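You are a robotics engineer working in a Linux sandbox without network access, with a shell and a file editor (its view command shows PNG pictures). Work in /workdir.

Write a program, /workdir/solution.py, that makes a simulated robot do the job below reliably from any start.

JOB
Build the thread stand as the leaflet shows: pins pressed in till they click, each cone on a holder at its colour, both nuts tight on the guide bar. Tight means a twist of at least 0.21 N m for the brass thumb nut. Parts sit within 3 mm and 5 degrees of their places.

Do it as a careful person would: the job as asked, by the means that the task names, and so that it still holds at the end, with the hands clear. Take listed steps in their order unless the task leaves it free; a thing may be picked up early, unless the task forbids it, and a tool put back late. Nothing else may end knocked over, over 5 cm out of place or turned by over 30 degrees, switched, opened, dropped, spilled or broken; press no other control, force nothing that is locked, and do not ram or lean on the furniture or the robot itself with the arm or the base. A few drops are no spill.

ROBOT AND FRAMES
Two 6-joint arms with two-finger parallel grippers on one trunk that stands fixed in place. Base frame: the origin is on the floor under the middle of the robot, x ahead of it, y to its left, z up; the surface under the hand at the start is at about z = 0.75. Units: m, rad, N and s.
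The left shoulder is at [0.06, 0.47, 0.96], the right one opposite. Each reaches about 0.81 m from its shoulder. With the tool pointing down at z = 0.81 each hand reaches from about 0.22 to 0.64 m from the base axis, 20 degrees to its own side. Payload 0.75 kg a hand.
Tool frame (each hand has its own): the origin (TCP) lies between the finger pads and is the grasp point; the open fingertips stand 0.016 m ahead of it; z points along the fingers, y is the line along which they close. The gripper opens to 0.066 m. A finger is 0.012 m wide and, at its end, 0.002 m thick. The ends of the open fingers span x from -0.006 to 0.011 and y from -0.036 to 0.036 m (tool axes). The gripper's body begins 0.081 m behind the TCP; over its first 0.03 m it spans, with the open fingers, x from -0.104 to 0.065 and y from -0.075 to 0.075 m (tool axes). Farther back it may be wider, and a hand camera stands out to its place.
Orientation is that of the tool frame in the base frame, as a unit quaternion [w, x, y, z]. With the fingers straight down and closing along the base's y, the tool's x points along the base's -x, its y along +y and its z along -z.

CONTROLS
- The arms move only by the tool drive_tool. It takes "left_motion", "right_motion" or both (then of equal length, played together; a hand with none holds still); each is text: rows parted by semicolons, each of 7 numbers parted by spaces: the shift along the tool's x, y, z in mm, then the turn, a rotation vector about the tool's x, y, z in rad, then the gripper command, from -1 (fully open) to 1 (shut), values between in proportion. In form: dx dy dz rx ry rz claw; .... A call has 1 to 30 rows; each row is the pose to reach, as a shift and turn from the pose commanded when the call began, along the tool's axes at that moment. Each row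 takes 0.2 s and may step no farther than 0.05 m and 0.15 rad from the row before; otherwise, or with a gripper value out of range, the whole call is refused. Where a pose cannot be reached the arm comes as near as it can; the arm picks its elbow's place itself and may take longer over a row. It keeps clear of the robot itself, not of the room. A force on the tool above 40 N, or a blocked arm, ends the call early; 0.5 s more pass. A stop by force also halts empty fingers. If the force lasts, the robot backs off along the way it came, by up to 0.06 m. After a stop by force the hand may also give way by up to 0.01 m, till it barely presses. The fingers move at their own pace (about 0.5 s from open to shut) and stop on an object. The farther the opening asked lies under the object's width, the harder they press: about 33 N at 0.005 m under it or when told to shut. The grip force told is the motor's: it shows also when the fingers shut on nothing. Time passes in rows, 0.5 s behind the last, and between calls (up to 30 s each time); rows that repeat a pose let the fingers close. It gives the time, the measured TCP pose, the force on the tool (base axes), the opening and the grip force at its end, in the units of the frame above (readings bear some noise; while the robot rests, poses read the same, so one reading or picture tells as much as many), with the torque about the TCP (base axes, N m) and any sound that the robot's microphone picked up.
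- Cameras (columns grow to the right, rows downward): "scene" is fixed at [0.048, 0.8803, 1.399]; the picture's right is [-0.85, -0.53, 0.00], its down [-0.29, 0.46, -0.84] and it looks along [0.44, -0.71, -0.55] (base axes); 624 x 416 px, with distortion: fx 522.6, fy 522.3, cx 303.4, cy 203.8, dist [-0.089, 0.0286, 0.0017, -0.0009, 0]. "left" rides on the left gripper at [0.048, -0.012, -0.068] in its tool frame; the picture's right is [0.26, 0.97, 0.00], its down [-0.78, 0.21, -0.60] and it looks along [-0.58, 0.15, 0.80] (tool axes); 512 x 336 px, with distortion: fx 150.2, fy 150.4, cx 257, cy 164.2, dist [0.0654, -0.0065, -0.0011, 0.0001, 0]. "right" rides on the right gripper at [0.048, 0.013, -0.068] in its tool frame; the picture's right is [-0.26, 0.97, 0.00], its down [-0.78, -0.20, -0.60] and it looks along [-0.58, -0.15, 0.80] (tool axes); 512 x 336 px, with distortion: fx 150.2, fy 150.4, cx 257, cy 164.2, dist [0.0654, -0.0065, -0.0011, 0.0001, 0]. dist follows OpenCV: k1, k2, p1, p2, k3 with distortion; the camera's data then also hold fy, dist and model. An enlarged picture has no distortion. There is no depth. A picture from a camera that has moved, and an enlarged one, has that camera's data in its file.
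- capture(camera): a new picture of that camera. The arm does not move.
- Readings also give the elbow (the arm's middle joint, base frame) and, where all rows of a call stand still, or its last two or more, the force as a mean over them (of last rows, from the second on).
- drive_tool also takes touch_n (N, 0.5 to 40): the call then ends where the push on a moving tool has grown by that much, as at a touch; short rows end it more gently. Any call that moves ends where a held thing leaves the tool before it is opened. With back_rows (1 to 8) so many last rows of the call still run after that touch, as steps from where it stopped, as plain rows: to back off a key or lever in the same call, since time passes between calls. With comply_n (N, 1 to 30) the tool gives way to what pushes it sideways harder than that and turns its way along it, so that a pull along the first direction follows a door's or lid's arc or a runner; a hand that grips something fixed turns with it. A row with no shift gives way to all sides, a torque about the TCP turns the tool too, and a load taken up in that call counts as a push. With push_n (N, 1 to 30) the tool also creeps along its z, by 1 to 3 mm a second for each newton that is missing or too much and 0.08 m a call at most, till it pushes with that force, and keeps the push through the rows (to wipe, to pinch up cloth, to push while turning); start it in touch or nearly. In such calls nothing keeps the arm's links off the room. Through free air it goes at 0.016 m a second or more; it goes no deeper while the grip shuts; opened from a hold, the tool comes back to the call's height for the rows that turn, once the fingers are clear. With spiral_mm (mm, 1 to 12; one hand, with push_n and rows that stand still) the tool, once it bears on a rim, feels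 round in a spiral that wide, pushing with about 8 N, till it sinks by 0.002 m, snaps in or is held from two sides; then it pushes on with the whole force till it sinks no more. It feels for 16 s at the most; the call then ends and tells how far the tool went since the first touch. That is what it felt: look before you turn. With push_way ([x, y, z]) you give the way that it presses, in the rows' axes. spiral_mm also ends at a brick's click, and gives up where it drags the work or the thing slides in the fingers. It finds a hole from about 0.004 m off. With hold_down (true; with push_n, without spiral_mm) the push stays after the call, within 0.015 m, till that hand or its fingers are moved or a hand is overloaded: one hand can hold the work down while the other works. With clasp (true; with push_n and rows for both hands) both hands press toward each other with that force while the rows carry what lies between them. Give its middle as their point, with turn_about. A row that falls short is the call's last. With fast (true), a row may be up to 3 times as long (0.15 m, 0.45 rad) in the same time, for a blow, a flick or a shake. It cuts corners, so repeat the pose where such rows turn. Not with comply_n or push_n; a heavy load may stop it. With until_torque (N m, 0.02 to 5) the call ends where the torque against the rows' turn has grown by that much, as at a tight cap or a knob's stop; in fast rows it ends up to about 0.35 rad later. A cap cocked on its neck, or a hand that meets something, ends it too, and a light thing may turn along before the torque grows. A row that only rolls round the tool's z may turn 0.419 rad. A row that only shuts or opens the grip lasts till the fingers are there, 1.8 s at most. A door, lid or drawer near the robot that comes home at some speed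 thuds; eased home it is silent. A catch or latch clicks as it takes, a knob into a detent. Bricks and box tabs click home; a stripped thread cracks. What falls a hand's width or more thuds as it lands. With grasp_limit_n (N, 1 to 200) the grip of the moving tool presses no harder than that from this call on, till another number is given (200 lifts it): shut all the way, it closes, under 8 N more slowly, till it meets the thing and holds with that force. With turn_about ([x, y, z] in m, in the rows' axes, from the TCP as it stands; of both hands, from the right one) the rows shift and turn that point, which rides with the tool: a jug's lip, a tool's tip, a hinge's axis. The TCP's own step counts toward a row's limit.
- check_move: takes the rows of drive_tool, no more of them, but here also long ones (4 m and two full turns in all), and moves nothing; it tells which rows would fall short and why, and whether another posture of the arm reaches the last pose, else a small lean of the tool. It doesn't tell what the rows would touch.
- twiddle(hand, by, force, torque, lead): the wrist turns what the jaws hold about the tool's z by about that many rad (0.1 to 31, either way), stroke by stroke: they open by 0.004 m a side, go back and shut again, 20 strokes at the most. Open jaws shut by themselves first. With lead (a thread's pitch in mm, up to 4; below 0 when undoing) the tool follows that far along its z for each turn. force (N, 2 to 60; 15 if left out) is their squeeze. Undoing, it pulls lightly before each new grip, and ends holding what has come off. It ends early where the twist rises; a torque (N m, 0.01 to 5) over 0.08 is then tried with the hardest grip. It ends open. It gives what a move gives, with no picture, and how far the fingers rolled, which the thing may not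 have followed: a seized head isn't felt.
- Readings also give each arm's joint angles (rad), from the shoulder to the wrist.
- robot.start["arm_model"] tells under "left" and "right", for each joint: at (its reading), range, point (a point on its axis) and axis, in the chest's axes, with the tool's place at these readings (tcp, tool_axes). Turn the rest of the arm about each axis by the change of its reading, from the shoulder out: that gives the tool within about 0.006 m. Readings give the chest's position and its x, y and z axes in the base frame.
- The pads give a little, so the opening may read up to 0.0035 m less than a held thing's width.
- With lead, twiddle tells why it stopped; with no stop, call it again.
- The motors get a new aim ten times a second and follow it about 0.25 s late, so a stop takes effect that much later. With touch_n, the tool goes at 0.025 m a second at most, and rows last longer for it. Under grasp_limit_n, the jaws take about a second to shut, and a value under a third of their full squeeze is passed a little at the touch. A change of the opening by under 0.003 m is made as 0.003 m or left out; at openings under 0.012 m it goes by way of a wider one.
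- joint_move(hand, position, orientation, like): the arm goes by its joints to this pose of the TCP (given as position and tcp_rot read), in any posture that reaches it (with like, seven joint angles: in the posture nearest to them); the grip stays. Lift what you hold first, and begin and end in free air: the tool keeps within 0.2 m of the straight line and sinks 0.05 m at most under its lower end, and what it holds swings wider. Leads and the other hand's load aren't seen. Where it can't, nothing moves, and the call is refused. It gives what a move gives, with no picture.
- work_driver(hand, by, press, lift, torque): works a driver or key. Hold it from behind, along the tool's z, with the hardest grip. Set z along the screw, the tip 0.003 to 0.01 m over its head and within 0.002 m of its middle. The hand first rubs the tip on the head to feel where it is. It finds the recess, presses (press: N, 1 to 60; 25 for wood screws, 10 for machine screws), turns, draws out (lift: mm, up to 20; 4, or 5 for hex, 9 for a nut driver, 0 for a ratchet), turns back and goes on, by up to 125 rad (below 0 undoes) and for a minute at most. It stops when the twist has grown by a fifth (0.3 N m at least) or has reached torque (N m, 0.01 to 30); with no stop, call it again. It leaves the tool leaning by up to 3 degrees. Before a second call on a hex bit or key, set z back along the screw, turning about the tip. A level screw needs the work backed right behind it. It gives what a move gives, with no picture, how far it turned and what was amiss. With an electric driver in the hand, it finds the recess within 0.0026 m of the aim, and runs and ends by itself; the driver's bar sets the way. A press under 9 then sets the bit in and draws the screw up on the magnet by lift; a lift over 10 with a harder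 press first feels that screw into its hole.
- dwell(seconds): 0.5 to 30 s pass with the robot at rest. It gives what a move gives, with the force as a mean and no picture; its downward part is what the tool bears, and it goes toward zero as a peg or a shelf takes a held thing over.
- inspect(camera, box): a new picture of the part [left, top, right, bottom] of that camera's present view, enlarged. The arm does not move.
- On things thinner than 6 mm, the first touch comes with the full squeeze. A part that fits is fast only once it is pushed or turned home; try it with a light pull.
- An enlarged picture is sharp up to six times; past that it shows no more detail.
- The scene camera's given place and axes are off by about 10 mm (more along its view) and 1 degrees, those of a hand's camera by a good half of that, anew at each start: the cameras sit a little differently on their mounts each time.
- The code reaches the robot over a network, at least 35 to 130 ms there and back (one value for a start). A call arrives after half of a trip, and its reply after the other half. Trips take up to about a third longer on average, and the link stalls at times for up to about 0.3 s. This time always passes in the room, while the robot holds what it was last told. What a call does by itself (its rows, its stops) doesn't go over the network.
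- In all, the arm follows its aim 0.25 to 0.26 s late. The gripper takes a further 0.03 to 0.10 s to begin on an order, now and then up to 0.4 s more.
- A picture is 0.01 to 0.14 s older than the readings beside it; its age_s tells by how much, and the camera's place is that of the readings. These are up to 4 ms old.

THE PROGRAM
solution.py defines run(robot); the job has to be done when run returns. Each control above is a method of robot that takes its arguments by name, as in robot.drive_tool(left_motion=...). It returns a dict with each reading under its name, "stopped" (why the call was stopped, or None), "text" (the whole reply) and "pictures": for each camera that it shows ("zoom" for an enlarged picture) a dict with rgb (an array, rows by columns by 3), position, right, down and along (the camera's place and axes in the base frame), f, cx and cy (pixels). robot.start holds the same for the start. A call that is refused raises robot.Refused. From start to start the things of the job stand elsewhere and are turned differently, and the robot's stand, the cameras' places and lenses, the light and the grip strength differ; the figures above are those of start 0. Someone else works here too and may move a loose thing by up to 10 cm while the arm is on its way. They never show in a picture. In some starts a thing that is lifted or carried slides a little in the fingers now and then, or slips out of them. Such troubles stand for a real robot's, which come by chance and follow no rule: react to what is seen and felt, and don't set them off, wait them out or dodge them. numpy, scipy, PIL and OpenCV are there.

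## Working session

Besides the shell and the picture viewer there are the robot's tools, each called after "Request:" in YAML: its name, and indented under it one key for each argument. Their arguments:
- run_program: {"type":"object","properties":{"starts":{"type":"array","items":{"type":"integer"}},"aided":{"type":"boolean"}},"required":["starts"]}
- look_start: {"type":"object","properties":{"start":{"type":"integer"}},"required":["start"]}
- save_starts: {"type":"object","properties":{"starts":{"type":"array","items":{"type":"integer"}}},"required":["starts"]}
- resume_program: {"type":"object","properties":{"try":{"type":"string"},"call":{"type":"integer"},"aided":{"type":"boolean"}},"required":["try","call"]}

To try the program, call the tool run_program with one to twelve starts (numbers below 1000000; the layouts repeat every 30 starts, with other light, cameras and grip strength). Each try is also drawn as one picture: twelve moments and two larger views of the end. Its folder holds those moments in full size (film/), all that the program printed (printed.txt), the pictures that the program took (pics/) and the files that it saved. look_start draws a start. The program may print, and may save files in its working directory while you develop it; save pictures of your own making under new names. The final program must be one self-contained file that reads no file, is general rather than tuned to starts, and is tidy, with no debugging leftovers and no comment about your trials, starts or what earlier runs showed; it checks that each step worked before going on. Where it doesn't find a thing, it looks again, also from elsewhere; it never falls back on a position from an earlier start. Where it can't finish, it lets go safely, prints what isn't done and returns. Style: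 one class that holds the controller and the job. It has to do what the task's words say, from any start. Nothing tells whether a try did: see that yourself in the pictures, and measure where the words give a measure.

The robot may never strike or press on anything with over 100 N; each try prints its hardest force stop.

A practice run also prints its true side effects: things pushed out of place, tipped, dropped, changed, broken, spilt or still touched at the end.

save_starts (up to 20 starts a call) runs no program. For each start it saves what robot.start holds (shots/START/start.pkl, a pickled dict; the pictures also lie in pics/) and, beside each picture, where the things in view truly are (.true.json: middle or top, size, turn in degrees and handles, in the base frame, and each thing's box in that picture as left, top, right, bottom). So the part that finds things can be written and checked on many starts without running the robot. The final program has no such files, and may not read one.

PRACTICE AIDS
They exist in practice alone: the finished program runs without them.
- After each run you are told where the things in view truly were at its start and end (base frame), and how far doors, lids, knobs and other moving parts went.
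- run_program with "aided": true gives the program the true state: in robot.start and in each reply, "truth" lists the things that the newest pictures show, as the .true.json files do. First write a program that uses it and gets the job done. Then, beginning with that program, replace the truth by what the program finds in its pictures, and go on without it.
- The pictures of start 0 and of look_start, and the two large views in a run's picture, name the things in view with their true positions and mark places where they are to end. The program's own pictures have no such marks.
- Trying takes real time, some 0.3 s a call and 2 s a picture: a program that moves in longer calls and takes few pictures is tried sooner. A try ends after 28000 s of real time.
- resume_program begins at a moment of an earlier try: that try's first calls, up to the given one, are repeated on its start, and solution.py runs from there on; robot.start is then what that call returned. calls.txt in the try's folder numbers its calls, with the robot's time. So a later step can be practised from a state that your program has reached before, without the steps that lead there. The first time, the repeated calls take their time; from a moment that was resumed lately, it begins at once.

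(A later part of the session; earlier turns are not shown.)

```bash
cd /workdir; wc -l src/*.py; cat mk.sh; cat dev/full.py; wc runs/037_start18/log.txt
```

```text
  252 src/a1_head.py
  214 src/a2_shapes.py
   94 src/a3_space.py
  135 src/a4_maps.py
  223 src/b_arm.py
  232 src/c_plan.py
  190 src/d0_survey.py
  307 src/d_handle.py
   96 src/e_base.py
  108 src/f_job.py
 1851 total
#!/bin/bash
# usage: mk.sh dev/eN.py ["python settings"]
cd /workdir; (cat $(ls src/*.py | grep -v '/z') dev/t_common.py; echo "$2"; cat $1 dev/t_run.py) > solution.py; python3 -m py_compile solution.py; python3 -m pyflakes solution.py 2>/dev/null | head
def main(s,R,Lf):
    if not s.parts: s.survey()
    if not any(p.seat is not None for p in s.parts): s.place_base()
    for kind, seats in SEATS.items():
        side = 1 if kind in ("holder", "cone") else -1
        for index in np.argsort(side * apply(s.base, seats)[:, 1]):
            if not any(p.done and p.kind==kind and p.seat==index for p in s.parts): s.fill(kind, index)
        if kind==globals().get('STOP'): break
    for arm in s.arms.values(): s.park(arm)
  452  7630 36598 runs/037_start18/log.txt
```

```bash
cd /workdir; cat src/a1_head.py src/a3_space.py
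```

```text
"""Builds the thread stand of the leaflet with two arms, guided by the hand cameras.

Poses are 4 x 4 matrices in the robot's base frame, lengths are in metres.
"""
from contextlib import suppress
from itertools import product
from types import SimpleNamespace

import cv2
import numpy as np
from scipy import ndimage
from scipy.optimize import least_squares
from scipy.spatial.distance import cdist
from scipy.spatial.transform import Rotation

HANDS = ("left", "right")
TABLE = 0.75
UP = np.array([0.0, 0.0, 1.0])
DOWN = np.diag([-1.0, 1.0, -1.0])
OPEN = 0.066
SAFE_HEIGHT = 0.878

# The arms: readings of the six real joints, and how far each trails its aim
# (rad per N m of weight; rad of friction; rad of friction per N m).
JOINTS = [0, 1, 3, 4, 5, 6]
SAG = np.array([0, 2.55, 2.6, 18, 10, 0]) / 1000
FRICTION = np.array([2.5, 3.2, 3.2, 3.0, 3.6, 3.3]) / 1000
LOAD_FRICTION = np.array([0, 1.5, 1.6, 5, 6, 0]) / 1000
UPPER_ARM, FOREARM, HAND_LENGTH = 0.306, 0.3, 0.2

# Corners of a finger in the tool's frame (mm), y counted from its gripping face.
FINGER = [(x, y, z) for z, half, thick in ((17, 7.5, 4), (-20, 14, 18), (-45, 20, 39), (-62, 22, 39))
          for x in (-half, half) for y in (-0.5, thick)]

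# The stand's base, in its own frame: x along it, z up from the table.
PLATE = np.array([0.155, 0.067, 0.016])
HOLES = np.array([[x, -0.013, 0.016] for x in (-0.108, -0.036, 0.036, 0.108)])
MARKS = HOLES * [1, 0, 1] + [0, -0.056, 0]
SOCKETS = np.array([[x, 0.047, 0.056] for x in (-0.135, 0.135)])

# Where the foot of each part is to end, in the base's frame and in the leaflet's order.
SEATS = {"pin": HOLES - UP * 0.010, "holder": HOLES, "cone": HOLES + UP * 0.004, "mast": SOCKETS - UP * 0.04,
         "bar": SOCKETS.mean(0, keepdims=True) + UP * 0.146, "nut": SOCKETS + UP * 0.154}

# Ways to hold each kind of part, the best first: the height above its foot in mm, and the lean of the
# fingers from its axis in degrees. SHIFTS are further holds that only serve to turn a part over.
HOLDS = {"pin": [(64, 20), (64, 10), (64, 30), (60, 38), (55, 46), (50, 55)],
         "holder": [(34, lean) for lean in (5, -5, 15, 25, 35, 45)],
         "cone": [(84, lean) for lean in (5, -5, 15, 25, 35, 45)],
         "mast": [(137, 15), (138, 5), (132, 23), (124, 30)],
         "bar": [(12, lean, roll) for lean in (0, 10, 20, 30, 40) for roll in (0, -12, 12)],
         "nut": [(21, lean) for lean in (0, 10, 20, 30, 40)],
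         "socket": [(-9, lean) for lean in (10, 0, 20, 30, 40, 48)]}
SHIFTS = {"cone": [(72, lean * way) for lean in (45, 55, 65, 80, 97, 115, 130) for way in (1, -1)]}

# spins: in how many turns a part is the same; width: what the fingers hold; opening: their gap round it;
# rise: the lift that frees it; depth: how far it slides into its seat; sure: the share of its edges
# that a picture of it shows at least.
KINDS = {name: SimpleNamespace(**dict(zip("spins width opening rise depth sure".split(), row))) for name, *row in (
    ("pin", 24, 0.012, 0.032, 0.04, 0.010, 0.45),
    ("holder", 24, 0.033, 0.056, 0.03, 0.070, 0.62),
    ("cone", 24, 0.044, 0.064, 0.03, 0.066, 0.55),
    ("mast", 4, 0.014, 0.036, 0.055, 0.040, 0.42),
    ("bar", 2, 0.024, 0.038, 0.03, 0.020, 0.55),
    ("nut", 24, 0.027, 0.046, 0.03, 0.012, 0.6),
    ("socket", 4, 0.028, 0.054, 0.04, 0.0, 0.0))}


def rotation(vector):
    return cv2.Rodrigues(np.array(vector, float))[0]


def rotvec(matrix):
    return Rotation.from_matrix(matrix[:3, :3]).as_rotvec()


def pose(rot=np.eye(3), place=(0, 0, 0)):
    out = np.eye(4)
    out[:3, :3], out[:3, 3] = rot, place
    return out


def from_twist(six):
    return pose(rotation(six[3:6]), six[:3])


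def to_twist(matrix):
    return np.r_[matrix[:3, 3], rotvec(matrix)]


def inverse(matrix):
    return pose(matrix[:3, :3].T, -matrix[:3, :3].T @ matrix[:3, 3])


def apply(matrix, points):
    return np.asarray(points) @ matrix[:3, :3].T + matrix[:3, 3]


def shifted(matrix, shift):
    return pose(matrix[:3, :3], matrix[:3, 3] + shift)


def flat_pose(x, y, yaw, z=TABLE):
    return pose(rotation(UP * yaw), (x, y, z))


def heading(matrix):
    return np.arctan2(matrix[1, 0], matrix[0, 0])


def wrap(angle):
    return (angle + np.pi) % (2 * np.pi) - np.pi


def unit(vector):
    return vector / (np.linalg.norm(vector, axis=-1, keepdims=True) + 1e-12)


def square_up(matrix):
    u, _, vt = np.linalg.svd(matrix)
    return u @ vt


def hand_rotation(yaw, pitch=0.0):
    """Fingers down, the camera looking towards yaw, the fingers leaning that way by pitch."""
    return rotation(UP * yaw) @ rotation([0, -pitch, 0]) @ DOWN


def flattened(matrix):
    return flat_pose(*matrix[:2, 3], heading(matrix))


def tilt_of(matrix):
    return np.arccos(np.clip(matrix[2, 2], -1, 1))


def blend(a, b, t):
    """The pose a share t of the way from a to b."""
    turn = rotvec(b[:3, :3] @ a[:3, :3].T)
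    return pose(rotation(turn * t) @ a[:3, :3], a[:3, 3] + t * (b[:3, 3] - a[:3, 3]))


def project(view, points, camera=None):
    """Pixels at which points show in a view."""
    local = apply(inverse(view.pose if camera is None else camera), points)
    depth = np.maximum(local[..., 2], 1e-4)
    x, y = local[..., 0] / depth, local[..., 1] / depth
    k1, k2, p1, p2 = view.dist[:4]
    r2 = np.minimum(x * x + y * y, 5)
    gain = 1 + k1 * r2 + k2 * r2 * r2
    return np.stack([view.f * (x * gain + 2 * p1 * x * y + p2 * (r2 + 2 * x * x)) + view.cx,
                     view.fy * (y * gain + p1 * (r2 + 2 * y * y) + 2 * p2 * x * y) + view.cy], -1)


def rays(view, pixels):
    lens = np.array([[view.f, 0, view.cx], [0, view.fy, view.cy], [0, 0, 1]])
    flat = cv2.undistortPointsIter(np.array(pixels, float).reshape(-1, 1, 2), lens, view.dist,
                                   None, None, (3, 30, 1e-8))[:, 0]
    return unit(np.c_[flat, np.ones(len(flat))]) @ view.pose[:3, :3].T


def on_level(view, pixels, z):
    """Where the rays through pixels meet the level z."""
    way, eye = rays(view, pixels), view.pose[:3, 3]
    return eye + way * ((z - eye[2]) / np.minimum(way[:, 2], -1e-3))[:, None]


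def in_picture(view, pixels, margin=3):
    size = np.array(view.rgb.shape[1::-1])
    return ((pixels > margin) & (pixels < size - 1 - margin)).all(-1)


def sample(image, pixels):
    grid = np.asarray(pixels, np.float32)
    single = grid.ndim == 2
    grid = np.ascontiguousarray(grid[:, None] if single else grid)
    out = cv2.remap(image, grid, None, cv2.INTER_LINEAR, borderMode=cv2.BORDER_REPLICATE)
    return out[:, 0] if single else out


def line_edge(a, b, count, margin=0.12):
    """An edge is an array of rows: a point on it and its direction there."""
    a, b = np.array(a, float), np.array(b, float)
    share = np.linspace(margin, 1 - margin, count)[:, None]
    return np.c_[a + (b - a) * share, np.tile(unit(b - a), (count, 1))]


def box_edge(centre, half, counts, sense=1, margin=0.15):
    """A level rectangle; with sense 1 its inside lies to the left, seen from above."""
    corners = np.array(centre) + np.array([[-1, -1, 0], [1, -1, 0], [1, 1, 0], [-1, 1, 0]]) * [*half[:2], 0]
    sides = [line_edge(corners[i], corners[(i + 1) % 4], counts[i % 2], margin) for i in range(4)]
    return np.vstack(sides) * [1, 1, 1, sense, sense, sense]


def ring_edge(centre, radius, count, sense=1):
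    """A level circle; with sense 1 its inside lies to the left, seen from above."""
    angle = np.arange(count) * 2 * np.pi / count
    out = np.c_[np.cos(angle), np.sin(angle), 0 * angle]
    return np.c_[np.array(centre) + radius * out, sense * np.cross(UP, out)]


def moved_edge(matrix, edge):
    return np.c_[apply(matrix, edge[:, :3]), edge[:, 3:] @ matrix[:3, :3].T]


def edge_pixels(view, edge, camera=None):
    """An edge's pixels, and its normals there, which point to its left."""
    pixels = project(view, edge[:, :3], camera)
    along = unit(project(view, edge[:, :3] + 1e-4 * edge[:, 3:], camera) - pixels)
    return pixels, np.c_[along[:, 1], -along[:, 0]]


def find_steps(image, pixels, normals, reach):
    """The steepest rise of the image along each normal (of a colour image: its steepest change)."""
    offsets = np.arange(-reach - 2, reach + 2.01, 0.5)
    along = np.c_[-normals[:, 1], normals[:, 0]]
    grid = pixels[:, None] + normals[:, None] * offsets[None, :, None]
    profile = sum(sample(image, grid + k * along[:, None]) for k in (-1, 0, 1)) / 3
    slope = 2 * ndimage.gaussian_filter1d(profile, 1.6, axis=1, order=1)
    if slope.ndim == 3:
        slope = np.linalg.norm(slope, axis=2)
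    peak = np.zeros(slope.shape, bool)
    peak[:, 4:-4] = (slope[:, 4:-4] >= slope[:, 3:-5]) & (slope[:, 4:-4] >= slope[:, 5:-3])
    score = np.maximum(slope, 0) * peak * np.exp(-0.5 * (offsets / reach) ** 2)
    best = np.clip(score.argmax(1), 1, len(offsets) - 2)
    row = np.arange(len(pixels))
    before, top, after = slope[row, best - 1], slope[row, best], slope[row, best + 1]
    strength = top * (score[row, best] > 0)
    fine = np.clip(0.25 * (before - after) / np.minimum(before - 2 * top + after, -1e-6), -0.5, 0.5)
    return pixels + normals * (offsets[best] + fine)[:, None], strength


def base_edges():
    """The edges of the base, with its light faces to their left."""
    edges = [box_edge((0, 0, PLATE[2]), PLATE, (30, 14), margin=0.04)]
    edges += [box_edge(mark, (0.01985, 0.00685), (6, 4), -1) for mark in MARKS]
    edges += [ring_edge(hole, 0.0036, 16, -1) for hole in HOLES]
    for socket in SOCKETS:
        edges += [box_edge(socket, (0.014, 0.014), (7, 7)), box_edge(socket, (0.0073, 0.0073), (5, 5), -1)]
    return np.vstack(edges)


BASE_EDGES = base_edges()


class Unfinished(Exception):
    """A step of the job could not be done."""


class Setback(Unfinished):
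    """A step went wrong in a way that another try may put right."""



# -------------------------------------------------------------------- room to move in

def column(radius, low, high, top_radius=None):
    """Balls (x, y, z, radius) that fill a column about the z axis, from mm."""
    top_radius = radius if top_radius is None else top_radius
    count = int(np.ceil((high - low) / radius)) + 1
    z, size = np.linspace(low, high, count), np.linspace(radius, top_radius, count)
    return np.c_[0 * z, 0 * z, z, size] / 1000


def moved_balls(matrix, balls):
    return np.c_[apply(matrix, balls[:, :3]), balls[:, 3]]


BALLS = {
    "pin": column(6.5, 6, 75),
    "holder": np.vstack([column(19, 19, 27), np.c_[ring_edge((0, 0, 0.004), 0.026, 16)[:, :3], np.full(16, 0.004)]]),
    "cone": np.vstack([column(27, 24, 90, 18), np.c_[ring_edge((0, 0, 0.008), 0.02, 10)[:, :3], np.full(10, 0.008)]]),
    "mast": np.vstack([column(9.5, 9, 180), column(4, 190, 203)]),
    "bar": np.array([[x, y, 0.004, 0.007] for x in np.linspace(-0.144, 0.144, 25) for y in (-0.006, 0.006)]),
    "nut": np.array([[0, 0, 0.006, 0.012]]),
    "socket": column(18, 20, 42),
}


def gripper_boxes(gap):
    """Boxes (low corner, high corner) that enclose the gripper, in the tool's frame."""
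    boxes = [(-104, -75, -111, 65, 75, -81), (-104, -50, -215, 45, 50, -111), (30, -30, -100, 65, 30, -67)]
    for low, high, half, thick in ((2, 16, 8, 7), (-12, 2, 11, 13), (-32, -12, 16, 25), (-81, -32, 24, 40)):
        inner, outer = gap * 500, gap * 500 + thick
        boxes += [(-half, inner, low, half, outer, high), (-half, -outer, low, half, -inner, high)]
    return np.array(boxes).reshape(-1, 2, 3) / 1000


def box_distance(points, low, high):
    beyond = np.maximum(low - points, points - high)
    return np.linalg.norm(np.maximum(beyond, 0), axis=-1) + np.minimum(beyond.max(-1), 0)


def slab(place, low, high):
    """A block that stands on the table, from its corners in mm in the frame of place."""
    return SimpleNamespace(place=place, low=np.array([*low, -100]) / 1000, high=np.array(high) / 1000)


ROBOT_BODY = [slab(pose(), (-300, -600), (160, 600, 828)), slab(pose(), (-50, -570), (145, -370, 875)),
              slab(pose(), (-50, 370), (145, 570, 875))]


def slab_distance(slabs, points):
    distance = points[..., 2] - TABLE
    for block in slabs:
        distance = np.minimum(distance, box_distance(apply(inverse(block.place), points), block.low, block.high))
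    return distance


def tool_angles(tool):
    """Yaw, pitch and roll of a tool; with no roll as for hand_rotation."""
    yaw, pitch, roll = Rotation.from_matrix(tool[:3, :3] @ DOWN).as_euler("ZYX")
    return np.array([yaw, -pitch, roll])


def eased(count):
    """Shares of a way, one a row, that start and end gently."""
    t = np.arange(1, count + 1) / count
    return t - 0.7 * np.sin(2 * np.pi * t) / (2 * np.pi)


def grasp_poses(kind):
    """The tool's poses on a part, by hold and by turn about its axis, and what each hold costs."""
    holds = np.array([(*hold, 0)[:3] for hold in HOLDS[kind] + SHIFTS.get(kind, [])], float)
    spins = np.arange(KINDS[kind].spins) * 2 * np.pi / KINDS[kind].spins
    poses = [[pose(hand_rotation(spin, np.radians(lean)) @ rotation([np.radians(roll), 0, 0]), UP * height / 1000)
              for spin in spins] for height, lean, roll in holds]
    return np.array(poses), np.minimum(np.abs(holds[:, 1] - holds[0, 1]) / 26, 1.7) ** 2


GRASPS = {kind: grasp_poses(kind) for kind in KINDS}


def in_the_way(eyes, points, balls):
    """Which of the lines from eyes to points a ball stands in."""
    sight, depth = unit(points - eyes), np.linalg.norm(points - eyes, axis=-1)
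    towards = balls[:, :3] - eyes[..., None, :]
    along = (sight[..., None, :] * towards).sum(-1)
    miss = (towards ** 2).sum(-1) - along ** 2
    return ((miss < balls[:, 3] ** 2) & (along > 0) & (along < depth[..., None] - balls[:, 3])).any(-1)


def spots_on(places, points):
    """Where points of the base lie on the table, for each of its places (x, y, yaw)."""
    spots = (places[:, :1] + 1j * places[:, 1:2]) + np.exp(1j * places[:, 2:]) * (points[:, 0] + 1j * points[:, 1])
    return np.stack([spots.real, spots.imag], -1)
```

```bash
cd /workdir; cat src/b_arm.py src/c_plan.py
```

```text
class ThreadStandBuilder:
    """The controller of both arms, and the job."""

    def __init__(self, robot):
        self.robot = robot
        self.reading = robot.start
        self.arms = {hand: self.new_arm(hand) for hand in HANDS}
        self.base, self.base_lost = None, False
        self.random = np.random.default_rng(0)
        self.parts, self.fixtures = [], []
        self.sightings, self.stations = [], []
        self.free = self.zone = None
        self.clicks = 0

    # ---------------------------------------------------------------- kinematics

    def new_arm(self, hand):
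        start = self.robot.start
        model = start["arm_model"][hand]
        chest = pose(square_up(np.array(start["chest axes"]).T), start["chest position"])
        tool = chest @ pose(square_up(np.array(model["tool_axes"]).T), model["tcp"])
        picture = start["pictures"][hand]
        return SimpleNamespace(
            hand=hand, side=1 if hand == "left" else -1, rest_tool=tool,
            rest=np.array(model["at"])[JOINTS], limits=np.array(model["range"])[JOINTS],
            points=apply(chest, np.array(model["point"])[JOINTS]),
            axes=unit(np.array(model["axis"])[JOINTS]) @ chest[:3, :3].T,
            nominal_mount=inverse(self.read_tool(hand)) @ self.read_camera(picture),
            mount=np.zeros(6), offsets=np.zeros(6), sense=np.zeros(6), aim=None, opening=OPEN,
            white=np.full(3, np.percentile(picture["rgb"].min(2), 97)), held=None, in_hand=None, parked=False)

    def read_tool(self, hand):
        w, x, y, z = self.reading[hand + "_tcp_rot"]
        return pose(Rotation.from_quat([x, y, z, w]).as_matrix(), self.reading[hand + "_position"])

    @staticmethod
    def read_camera(picture):
        axes = np.array([picture["right"], picture["down"], picture["along"]]).T
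        return pose(square_up(axes), picture["position"])

    @staticmethod
    def chain(arm, angles):
        """The tool's pose at these joint angles, with a point on each joint's axis, and the axes."""
        rot, place, points, axes = np.eye(3), np.zeros(3), [], []
        for point, axis, turn in zip(arm.points, arm.axes, angles - arm.rest):
            points.append(rot @ point + place)
            axes.append(rot @ axis)
            rot = rot @ rotation(axis * turn)
            place = points[-1] - rot @ point
        return pose(rot, place) @ arm.rest_tool, np.array(points), np.array(axes)

    def solve(self, arm, target, angles):
        """The joint angles near the given ones that put the tool at target, or None."""
        for _ in range(30):
            tool, points, axes = self.chain(arm, angles)
            error = np.r_[target[:3, 3] - tool[:3, 3], rotvec(target[:3, :3] @ tool[:3, :3].T)]
            if np.abs(error).max() < 2e-6:
                return angles
            jacobian = np.c_[np.cross(axes, tool[:3, 3] - points), axes].T
            step = np.linalg.solve(jacobian.T @ jacobian + 1e-7 * np.eye(6), jacobian.T @ error)
            angles = angles + step * min(1.0, 0.5 / np.abs(step).max())
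        return None

    def motor_angles(self, arm, tool=None):
        """The motors' angles, finer than they are read, from a read pose of the tool."""
        coarse = np.array(self.reading[arm.hand + "_joint angles"])[JOINTS]
        fine = self.solve(arm, self.read_tool(arm.hand) if tool is None else tool, coarse)
        return coarse if fine is None else fine

    def tool(self, arm):
        """Where the tool truly is."""
        return self.chain(arm, self.motor_angles(arm) + arm.offsets)[0]

    def lag(self, arm, angles, sense, push=0.0):
        """How far the joints rest from their aims after moving in the given senses, pushing down so hard."""
        tool, points, axes = self.chain(arm, angles)
        weights = [(7.85, (points[1] + points[2]) / 2, 2), (7.85, (points[2] + points[4]) / 2, 3),
                   (8.83, apply(tool, (0.005, 0, -0.11)), 6), (-push, tool[:3, 3], 6)]
        torque = np.zeros(6)
        for weight, centre, joints in weights:
            torque[:joints] += (axes * np.cross(centre - points, -weight * UP)).sum(1)[:joints]
        return SAG * torque - sense * (FRICTION + LOAD_FRICTION * np.abs(torque))

    # ---------------------------------------------------------------- motion

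    def call(self, control, **arguments):
        reply = getattr(self.robot, control)(**arguments)
        if "left_position" in reply:
            self.reading = reply
            self.clicks += "snap" in reply["text"]
        return reply

    def gap(self, arm):
        return self.reading[arm.hand + "_finger_gap"]

    def grips(self, arm, kind):
        return 0.55 * KINDS[kind].width < self.gap(arm) < KINDS[kind].width + 0.011

    def force(self, arm):
        return np.array(self.reading.get(arm.hand + "_mean force") or self.reading[arm.hand + "_ft_force"])

    @staticmethod
    def rows(arm, twists, gap=None):
        claw = 1 - 2 * (arm.opening if gap is None else gap) / OPEN
        text = "; ".join(" ".join(f"{value:.5f}" for value in (*(row[:3] * 1000), *row[3:], claw)) for row in twists)
        return {arm.hand + "_motion": text}

    def guess_aim(self, arm):
        """Estimates the pose that is commanded from where the joints have come to rest."""
        angles = self.motor_angles(arm)
        arm.aim = self.chain(arm, angles - self.lag(arm, angles, arm.sense))[0]

    def lead(self, arm, path, pushes=None):
        """The poses to command for a path of true poses, leading each joint by its sag and friction."""
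        if arm.aim is None:
            self.guess_aim(arm)
        angles, sense, steps = self.motor_angles(arm), arm.sense, []
        for target, push in zip(path, np.zeros(len(path)) if pushes is None else pushes):
            solved = self.solve(arm, target, angles + arm.offsets)
            if solved is None:
                raise Setback(f"the {arm.hand} arm does not reach {np.round(target[:3, 3], 3)}")
            step = solved - arm.offsets - angles
            sense = np.clip(sense + step / 0.001, -1, 1)
            angles = angles + step
            steps.append(self.chain(arm, angles - self.lag(arm, angles, sense, push))[0])
        arm.sense = sense
        return steps

    def play(self, arms, aims, **options):
        """Commands a list of poses to each of the arms, in step."""
        queue = list(zip(*aims))
        while queue:
            rows = [np.zeros((len(arms), 6))]
            while queue and len(rows) <= 30:
                row = np.array([to_twist(inverse(arm.aim) @ aim) for arm, aim in zip(arms, queue[0])])
                if len(rows) > 1 and np.linalg.norm(row[:, 3:], axis=1).max() > 2.8:
                    break
                parts = np.ceil((np.linalg.norm((row - rows[-1]).reshape(-1, 2, 3), axis=2) / [0.049, 0.145]).max())
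                rows.append(rows[-1] + (row - rows[-1]) / max(parts, 1))
                if parts <= 1:
                    queue.pop(0)
            motions = {}
            for arm, twists in zip(arms, np.swapaxes(rows[1:], 0, 1)):
                motions.update(self.rows(arm, twists))
                arm.aim = arm.aim @ from_twist(twists[-1])
            reply = self.call("drive_tool", **motions, **options)
            if reply["stopped"] or "out of reach" in reply["text"]:
                for arm in arms:
                    arm.aim = None
                raise Setback(f"a move was cut short: {reply['stopped'] or 'out of reach'}")
            for arm in arms:
                if arm.held is not None and not self.grips(arm, arm.held.kind):
                    raise Setback(f"the {arm.held.kind} has slipped from the fingers")

    def follow(self, arm, path, pushes=None, **options):
        """Drives through true poses, one a row."""
        self.play([arm], [self.lead(arm, path, pushes)], **options)

    def line(self, start, target, step):
        turn = np.linalg.norm(rotvec(inverse(start) @ target))
        count = int(np.ceil(max(np.linalg.norm(target[:3, 3] - start[:3, 3]) / step, turn / 0.1) - 1e-3))
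        return [blend(start, target, t) for t in eased(count + (count > 1))]

    def move(self, arm, *targets, step=0.035, **options):
        """Straight lines through the targets."""
        path = [self.tool(arm)]
        for target in targets:
            path += self.line(path[-1], target, step)
        self.follow(arm, path[1:] or path, **options)
        self.note_rest(arm)

    def note_rest(self, arm):
        """After a move through free air, draws the tracked aim towards what the joints show."""
        tracked = arm.aim
        self.guess_aim(arm)
        far = np.abs(to_twist(inverse(tracked) @ arm.aim) / [1, 1, 1, 3, 3, 3]).max() > 0.008
        arm.aim = blend(tracked, arm.aim, 1.0 if far else 0.3)

    def grip(self, arm, gap, **options):
        """Opens or shuts the fingers to a gap."""
        arm.opening = gap
        return self.call("drive_tool", **self.rows(arm, [np.zeros(6)] * 3), **options)

    # ---------------------------------------------------------------- pictures

    def camera(self, arm, angles, offsets=None, mount=None):
        offsets, mount = (arm.offsets, arm.mount) if offsets is None else (offsets, mount)
        return self.chain(arm, angles + offsets)[0] @ from_twist(mount) @ arm.nominal_mount

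    def view_of(self, arm, picture, angles, gap):
        """A picture of a hand's camera with its lens and its true pose."""
        return SimpleNamespace(
            picture=picture, rgb=picture["rgb"].astype(np.float32), f=picture["f"], fy=picture.get("fy", picture["f"]),
            cx=picture["cx"], cy=picture["cy"], dist=np.array(picture.get("dist", np.zeros(5)), float),
            angles=angles, pose=self.camera(arm, angles), tool=self.chain(arm, angles + arm.offsets)[0],
            gap=gap, arm=arm, white=arm.white)

    def lens(self, arm):
        """A hand's camera as it stands now, without taking a picture."""
        return self.view_of(arm, self.robot.start["pictures"][arm.hand], self.motor_angles(arm), self.gap(arm))

    def view(self, arm, box=None):
        """Takes a picture, or an enlarged one of a box in it."""
        if box is None:
            picture = self.robot.capture(camera=arm.hand)["pictures"][arm.hand]
        else:
            picture = self.robot.inspect(camera=arm.hand, box=[int(v) for v in box])["pictures"]["zoom"]
        angles = self.motor_angles(arm, self.read_camera(picture) @ inverse(arm.nominal_mount))
        return self.view_of(arm, picture, angles, self.gap(arm))

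    def zoom(self, arm, points, margin=0.006):
        """A picture enlarged as far as it can be to show the points."""
        lens = self.lens(arm)
        size = np.array(lens.rgb.shape[1::-1], float)
        border = lens.f * margin / np.linalg.norm(points - lens.pose[:3, 3], axis=1)[:, None]
        pixels = project(lens, points)
        low, high = np.clip((pixels - border).min(0), 0, size), np.clip((pixels + border).max(0), 0, size)
        half = size / 2 * max(((high - low) / size).max(), 1 / 6)
        if half[0] > 0.45 * size[0]:
            return self.view(arm)
        middle = np.clip((low + high) / 2, half, size - half)
        return self.view(arm, np.r_[middle - half, middle + half])

    # ---------------------------------------------------------------- planning

    @staticmethod
    def posture(arm, tools):
        """For poses of the tool: how awkward each is (inf if out of reach), the elbow and the wrist."""
        fingers, closing = tools[:, :3, 2], tools[:, :3, 1]
        shoulder, wrist = arm.points[1], tools[:, :3, 3] - HAND_LENGTH * fingers
        span = np.linalg.norm(wrist - shoulder, axis=1)
        way, across = unit(wrist - shoulder), unit(np.cross(UP, wrist - shoulder))
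        along = (UPPER_ARM ** 2 - FOREARM ** 2 + span ** 2) / (2 * span)
        rise = np.sqrt(np.maximum(UPPER_ARM ** 2 - along ** 2, 0))
        elbow = shoulder + way * along[:, None] + np.cross(way, across) * rise[:, None]
        forearm = unit(wrist - elbow)
        hinge = unit(np.cross(forearm, fingers))
        bend = np.arccos(np.clip((forearm * fingers).sum(1), -1, 1))
        roll = np.arccos(np.clip((hinge * across).sum(1), -1, 1))
        twist = np.arccos(np.clip((hinge * closing).sum(1), -1, 1))
        cost = (np.maximum(span - 0.55, 0) / 0.035) ** 2 + (np.maximum(0.6 - bend, 0) / 0.25) ** 2
        cost += 0.3 * roll ** 2 + 0.08 * twist ** 2 + (np.maximum(0.25 - span, 0) / 0.05) ** 2
        possible = (span < 0.592) & (span > 0.16) & (bend > 0.25) & (bend < 2.08) & (roll < 1.7) & (twist < 2.8)
        return np.where(possible, cost, np.inf), elbow, wrist

    def balls(self, but=()):
        """What stands about, as balls."""
        found = [moved_balls(self.base @ pose(place=socket * [1, 1, 0]), BALLS["socket"])
                 for socket in SOCKETS if self.base is not None and "base" not in but]
        for part in self.parts:
            if not any(part is other for other in but) and part.pose is not None and not self.is_held(part):
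                found.append(moved_balls(part.pose, BALLS[part.kind]))
        return np.vstack([np.zeros((0, 4)), *found])

    def is_held(self, part):
        return any(arm.held is part for arm in self.arms.values())

    def slabs(self):
        blocks = ROBOT_BODY + self.fixtures
        if self.base is not None:
            blocks.append(slab(self.base, -1000 * PLATE[:2], 1000 * PLATE))
        return blocks

    def clearance(self, arm, tools, gap, balls, load=None):
        """How far arm, gripper and the balls of its load stay from everything, at each pose."""
        boxes, slabs = gripper_boxes(gap), self.slabs()
        _, elbow, wrist = self.posture(arm, tools)
        corners = np.stack([boxes[:, [i, j, k], [0, 1, 2]] for i in (0, 1) for j in (0, 1) for k in (0, 1)], 1)
        corners = np.einsum("nij,mj->nmi", tools[:, :3, :3], corners.reshape(-1, 3)) + tools[:, None, :3, 3]
        room = slab_distance(slabs, corners).min(1) + 0.004
        near = np.linalg.norm(balls[None, :, :3] - tools[:, None, :3, 3], axis=2).min(0) < 0.3
        if near.any():
            local = np.einsum("nji,nmj->nmi", tools[:, :3, :3], balls[None, near, :3] - tools[:, None, :3, 3])
            for low, high in boxes:
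                room = np.minimum(room, (box_distance(local, low, high) - balls[near, 3]).min(1))
        carried = np.stack([np.c_[wrist + (elbow - wrist) * t, np.full(len(tools), 0.04)]
                            for t in np.linspace(0, 1, 8)], 1)
        if load is not None:
            held = np.einsum("nij,mj->nmi", tools[:, :3, :3], load[:, :3]) + tools[:, None, :3, 3]
            carried = np.hstack([carried, np.dstack([held, np.tile(load[:, 3], (len(tools), 1))])])
        room = np.minimum(room, (slab_distance(slabs, carried[..., :3]) - carried[..., 3]).min(1))
        if len(balls):
            apart = cdist(carried[..., :3].reshape(-1, 3), balls[:, :3]) - balls[:, 3]
            room = np.minimum(room, (apart.min(1).reshape(len(tools), -1) - carried[..., 3]).min(1))
        return room

    def raised(self, arm, tool, z):
        """The tool lifted to z, and drawn towards the shoulder as far as its reach demands."""
        lifted = shifted(tool, UP * max(z - tool[2, 3], 0))
        span = apply(lifted, (0, 0, -HAND_LENGTH)) - arm.points[1]
        limit = max(np.linalg.norm(apply(tool, (0, 0, -HAND_LENGTH)) - arm.points[1]), 0.575)
        spare = np.sqrt(max(limit ** 2 - span[2] ** 2, 0.01)) - np.linalg.norm(span[:2])
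        return shifted(lifted, unit(span * [1, 1, 0]) * min(spare, 0))

    @staticmethod
    def sweep(arm, start, goal, step):
        """Poses from start to goal that swing round the shoulder and keep the wrist within its range."""
        ends = []
        for tool in (start, goal):
            wrist = apply(tool, (0, 0, -HAND_LENGTH)) - arm.points[1]
            azimuth, (yaw, pitch, roll) = np.arctan2(wrist[1], wrist[0]), tool_angles(tool)
            ends.append(np.array([azimuth, np.linalg.norm(wrist[:2]), wrist[2], wrap(yaw - azimuth), pitch, roll]))
        turn = abs(ends[1][0] + ends[1][3] - ends[0][0] - ends[0][3]) + np.abs(ends[1] - ends[0])[4:].sum()
        count = int(np.ceil(max(np.linalg.norm(goal[:3, 3] - start[:3, 3]) / step, turn / 0.1, 1)))
        path = []
        for t in eased(count + 1):
            azimuth, radius, height, yaw, pitch, roll = ends[0] + t * (ends[1] - ends[0])
            rot = Rotation.from_euler("ZYX", [azimuth + yaw, -pitch, roll]).as_matrix() @ DOWN
            wrist = arm.points[1] + [radius * np.cos(azimuth), radius * np.sin(azimuth), height]
            path.append(pose(rot, wrist + HAND_LENGTH * rot[:, 2]))
        return path

    def route(self, arm, goal, step):
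        """The lowest way to goal, up, across and down, that is clear of everything."""
        start, part = self.tool(arm), arm.held
        balls = self.balls([part])
        load = None if part is None else moved_balls(arm.in_hand, BALLS[part.kind])
        best, lowest = None, min(start[2, 3], goal[2, 3])
        if np.linalg.norm((goal - start)[:2, 3]) > 0.06:
            lowest = max(lowest, SAFE_HEIGHT + (0.016 if part is None else max(arm.in_hand[2, 3], 0.016)))
        for z in lowest + np.arange(0, 0.3, 0.025):
            high_start, high_goal = self.raised(arm, start, z), self.raised(arm, goal, z)
            across = self.sweep(arm, high_start, high_goal, step)
            path = np.array([start, *self.line(start, high_start, step), *across, *self.line(high_goal, goal, step)])
            checked = np.array([blend(a, b, t) for a, b in zip(path, path[1:]) for t in (0, 0.5)] + [goal])
            room = self.clearance(arm, checked, self.gap(arm), balls, load)
            from_ends = [np.linalg.norm(checked[:, :2, 3] - end[:2, 3], axis=1) for end in (start, goal)]
            wanted = np.minimum.reduce([room[0] + 0.4 * from_ends[0] - 0.004, room[-1] + 0.4 * from_ends[1] - 0.004,
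                                        np.full(len(room), 0.03)])
            lack = (wanted - room).max() + 0.01 * np.isinf(self.posture(arm, path)[0][1:-1]).mean()
            if best is None or lack < best[0] - 0.001:
                best = lack, path
            if lack <= 0:
                break
        return best

    def travel(self, arm, goal, alone=True):
        """Goes to a pose through free air; if alone, with the other arm out of the way."""
        if alone:
            self.park(self.arms[HANDS[arm.hand == "left"]])
        lack, path = self.route(arm, goal, 0.03)
        if lack > 0.028:
            raise Setback(f"the {arm.hand} arm has no clear way to {np.round(goal[:3, 3], 3)}")
        arm.parked = False
        self.follow(arm, path[1:])
        self.note_rest(arm)

    def park(self, arm):
        if not arm.parked:
            self.travel(arm, pose(hand_rotation(-0.1 * arm.side, 0.3), (0.37, 0.42 * arm.side, 1.08)), alone=False)
            arm.parked = True

    def tool_costs(self, arm, tools, gap, balls, rise):
        """What it costs to bring the tool down by rise to each of these poses."""
        above = tools.copy()
        above[:, 2, 3] += rise
        cost = np.maximum(self.posture(arm, tools)[0], self.posture(arm, above)[0])
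        barred = (tools[:, 2, 2] > -0.4) | (np.abs(tools[:, 2, 1]) > 0.45) | (tools[:, 1, 3] * arm.side < -0.29)
        cost += 12 * tools[:, 2, 1] ** 2 + np.where(barred, np.inf, 0)
        chosen = np.flatnonzero(np.isfinite(cost))
        if len(chosen):
            room = self.clearance(arm, tools[chosen], gap, balls)
            cost[chosen] += (np.maximum(0.018 - room, 0) / 0.009) ** 2 + np.where(room < -0.006, np.inf, 0)
        return cost

    def clear_of_robot(self, arm, tool, gap):
        """Asks the robot whether it would bring the tool this near to its own body."""
        if tool[0, 3] > 0.32:
            return True
        if arm.aim is None:
            self.guess_aim(arm)
        angles, rows = self.motor_angles(arm) + arm.offsets, [np.zeros(6)]
        way = self.sweep(arm, self.tool(arm), self.raised(arm, tool, 1.0), 0.1)
        for target in (*way[::-3][::-1], shifted(tool, (-0.004, 0, -0.004))):
            angles = self.solve(arm, target, angles)
            if angles is None:
                return False
            row = to_twist(inverse(arm.aim) @ self.chain(arm, angles - arm.offsets)[0])
            other_way = np.r_[row[:3], row[3:] - 2 * np.pi * unit(row[3:])]
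            rows.append(min(row, other_way, key=lambda twist: np.linalg.norm(twist[3:] - rows[-1][3:])))
        return "robot's body" not in self.robot.check_move(**self.rows(arm, rows[1:], gap))["text"]

    def grasp_costs(self, part, stop):
        """What it costs to hold a part at a stop, by arm, hold and turn."""
        kind, (grasps, effort), balls = KINDS[part.kind], GRASPS[part.kind], self.balls([part])
        tools, costs = stop.pose @ grasps.reshape(-1, 4, 4), []
        for arm in self.arms.values():
            cost = self.tool_costs(arm, tools, kind.opening, balls, kind.rise if stop.seat is None else kind.depth + 0.02)
            if stop.seat is not None and part.kind in ("pin", "mast"):
                mouth = apply(stop.pose, UP * (kind.depth + 0.003))
                cost += 4 * in_the_way((tools @ arm.nominal_mount)[:, :3, 3], mouth, self.balls([part, "base"]))
            costs.append(cost.reshape(grasps.shape[:2]) + effort[:, None] / 2)
        costs = np.array(costs)
        if stop.seat is not None:
            costs[:, len(HOLDS[part.kind]):] = np.inf
        return costs

    def table_room(self, but=()):
        """For each cell of the GRID, how far the bare table reaches round it."""
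        cells, balls = level_grid(TABLE), self.balls(but)
        free = self.free.copy()
        if "base" not in but:
            free &= box_distance(apply(inverse(self.base), cells), -PLATE, PLATE) > 0
        for ball in balls:
            free &= np.linalg.norm(GRID - ball[:2], axis=2) > ball[3]
        return ndimage.distance_transform_edt(np.pad(free, 1))[1:-1, 1:-1] * CELL

    def seat_stop(self, kind, seat):
        return SimpleNamespace(pose=self.base @ pose(place=SEATS[kind][seat]), seat=seat)

    def way_stops(self, part, goal):
        """Where a part may be put down on its way, to be taken anew."""
        if part.kind in ("pin", "mast"):
            taken = [goal.seat] + [other.seat for other in self.parts if other.kind == part.kind]
            return [self.seat_stop(part.kind, seat) for seat in range(len(SEATS[part.kind])) if seat not in taken]
        room, stops = self.table_room([part]), []
        room[(GRID[..., 0] < 0.25) | (GRID[..., 0] > 0.52) | (np.abs(GRID[..., 1]) > 0.6)] = 0
        for _ in range(12):
            spot = GRID.reshape(-1, 2)[room.argmax()]
            if room.max() > (0.16 if part.kind == "bar" else 0.04):
                stops.append(resting(part.kind, 0, heading(goal.pose), spot))
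            if room.max() > 0.06 and tilt_of(part.pose) > 0.5 and len(stops) < 45:
                stops += [resting(part.kind, RESTS[part.kind][1], yaw, spot) for yaw in np.arange(8) * np.pi / 4]
            room[np.linalg.norm(GRID - spot, axis=2) < 0.07] = 0
        return [SimpleNamespace(pose=place, seat=None) for place in stops]

    def plan_leg(self, part, goal):
        """The first leg of the cheapest way of a part to its seat, or None."""
        stops = [SimpleNamespace(pose=part.pose, seat=None), goal]
        costs = [self.grasp_costs(part, stop) for stop in stops]
        grasps, opening = GRASPS[part.kind][0], KINDS[part.kind].opening
        for _ in range(40):
            best = np.array(costs).min(3).reshape(len(stops), -1)
            legs = (best[:, None] + best).min(2) + 3
            if legs[0, 1] > 8 and len(stops) == 2 and self.way_stops(part, goal):
                stops += self.way_stops(part, goal)
                costs += [self.grasp_costs(part, stop) for stop in stops[2:]]
                continue
            onward = np.where(np.arange(len(stops)) == 1, 0, np.inf)
            for _ in range(3):
                onward[2:] = np.minimum(onward, (legs + onward).min(1))[2:]
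            to = (legs[0] + onward).argmin()
            if np.isinf(legs[0, to] + onward[to]):
                break
            hand, hold = divmod((best[0] + best[to]).argmin(), len(grasps))
            arm, (take, put) = self.arms[HANDS[hand]], (costs[k][hand, hold].argmin() for k in (0, to))
            for k, spin in ((0, take), (to, put)):
                if not self.clear_of_robot(arm, stops[k].pose @ grasps[hold, spin], opening):
                    costs[k][hand, hold, spin] = np.inf
                    break
            else:
                return SimpleNamespace(cost=legs[0, to] + onward[to], arm=arm, grasp=grasps[hold, take], seat=stops[to].seat,
                                       pose=stops[to].pose @ grasps[hold, put] @ inverse(grasps[hold, take]))
        return None
```

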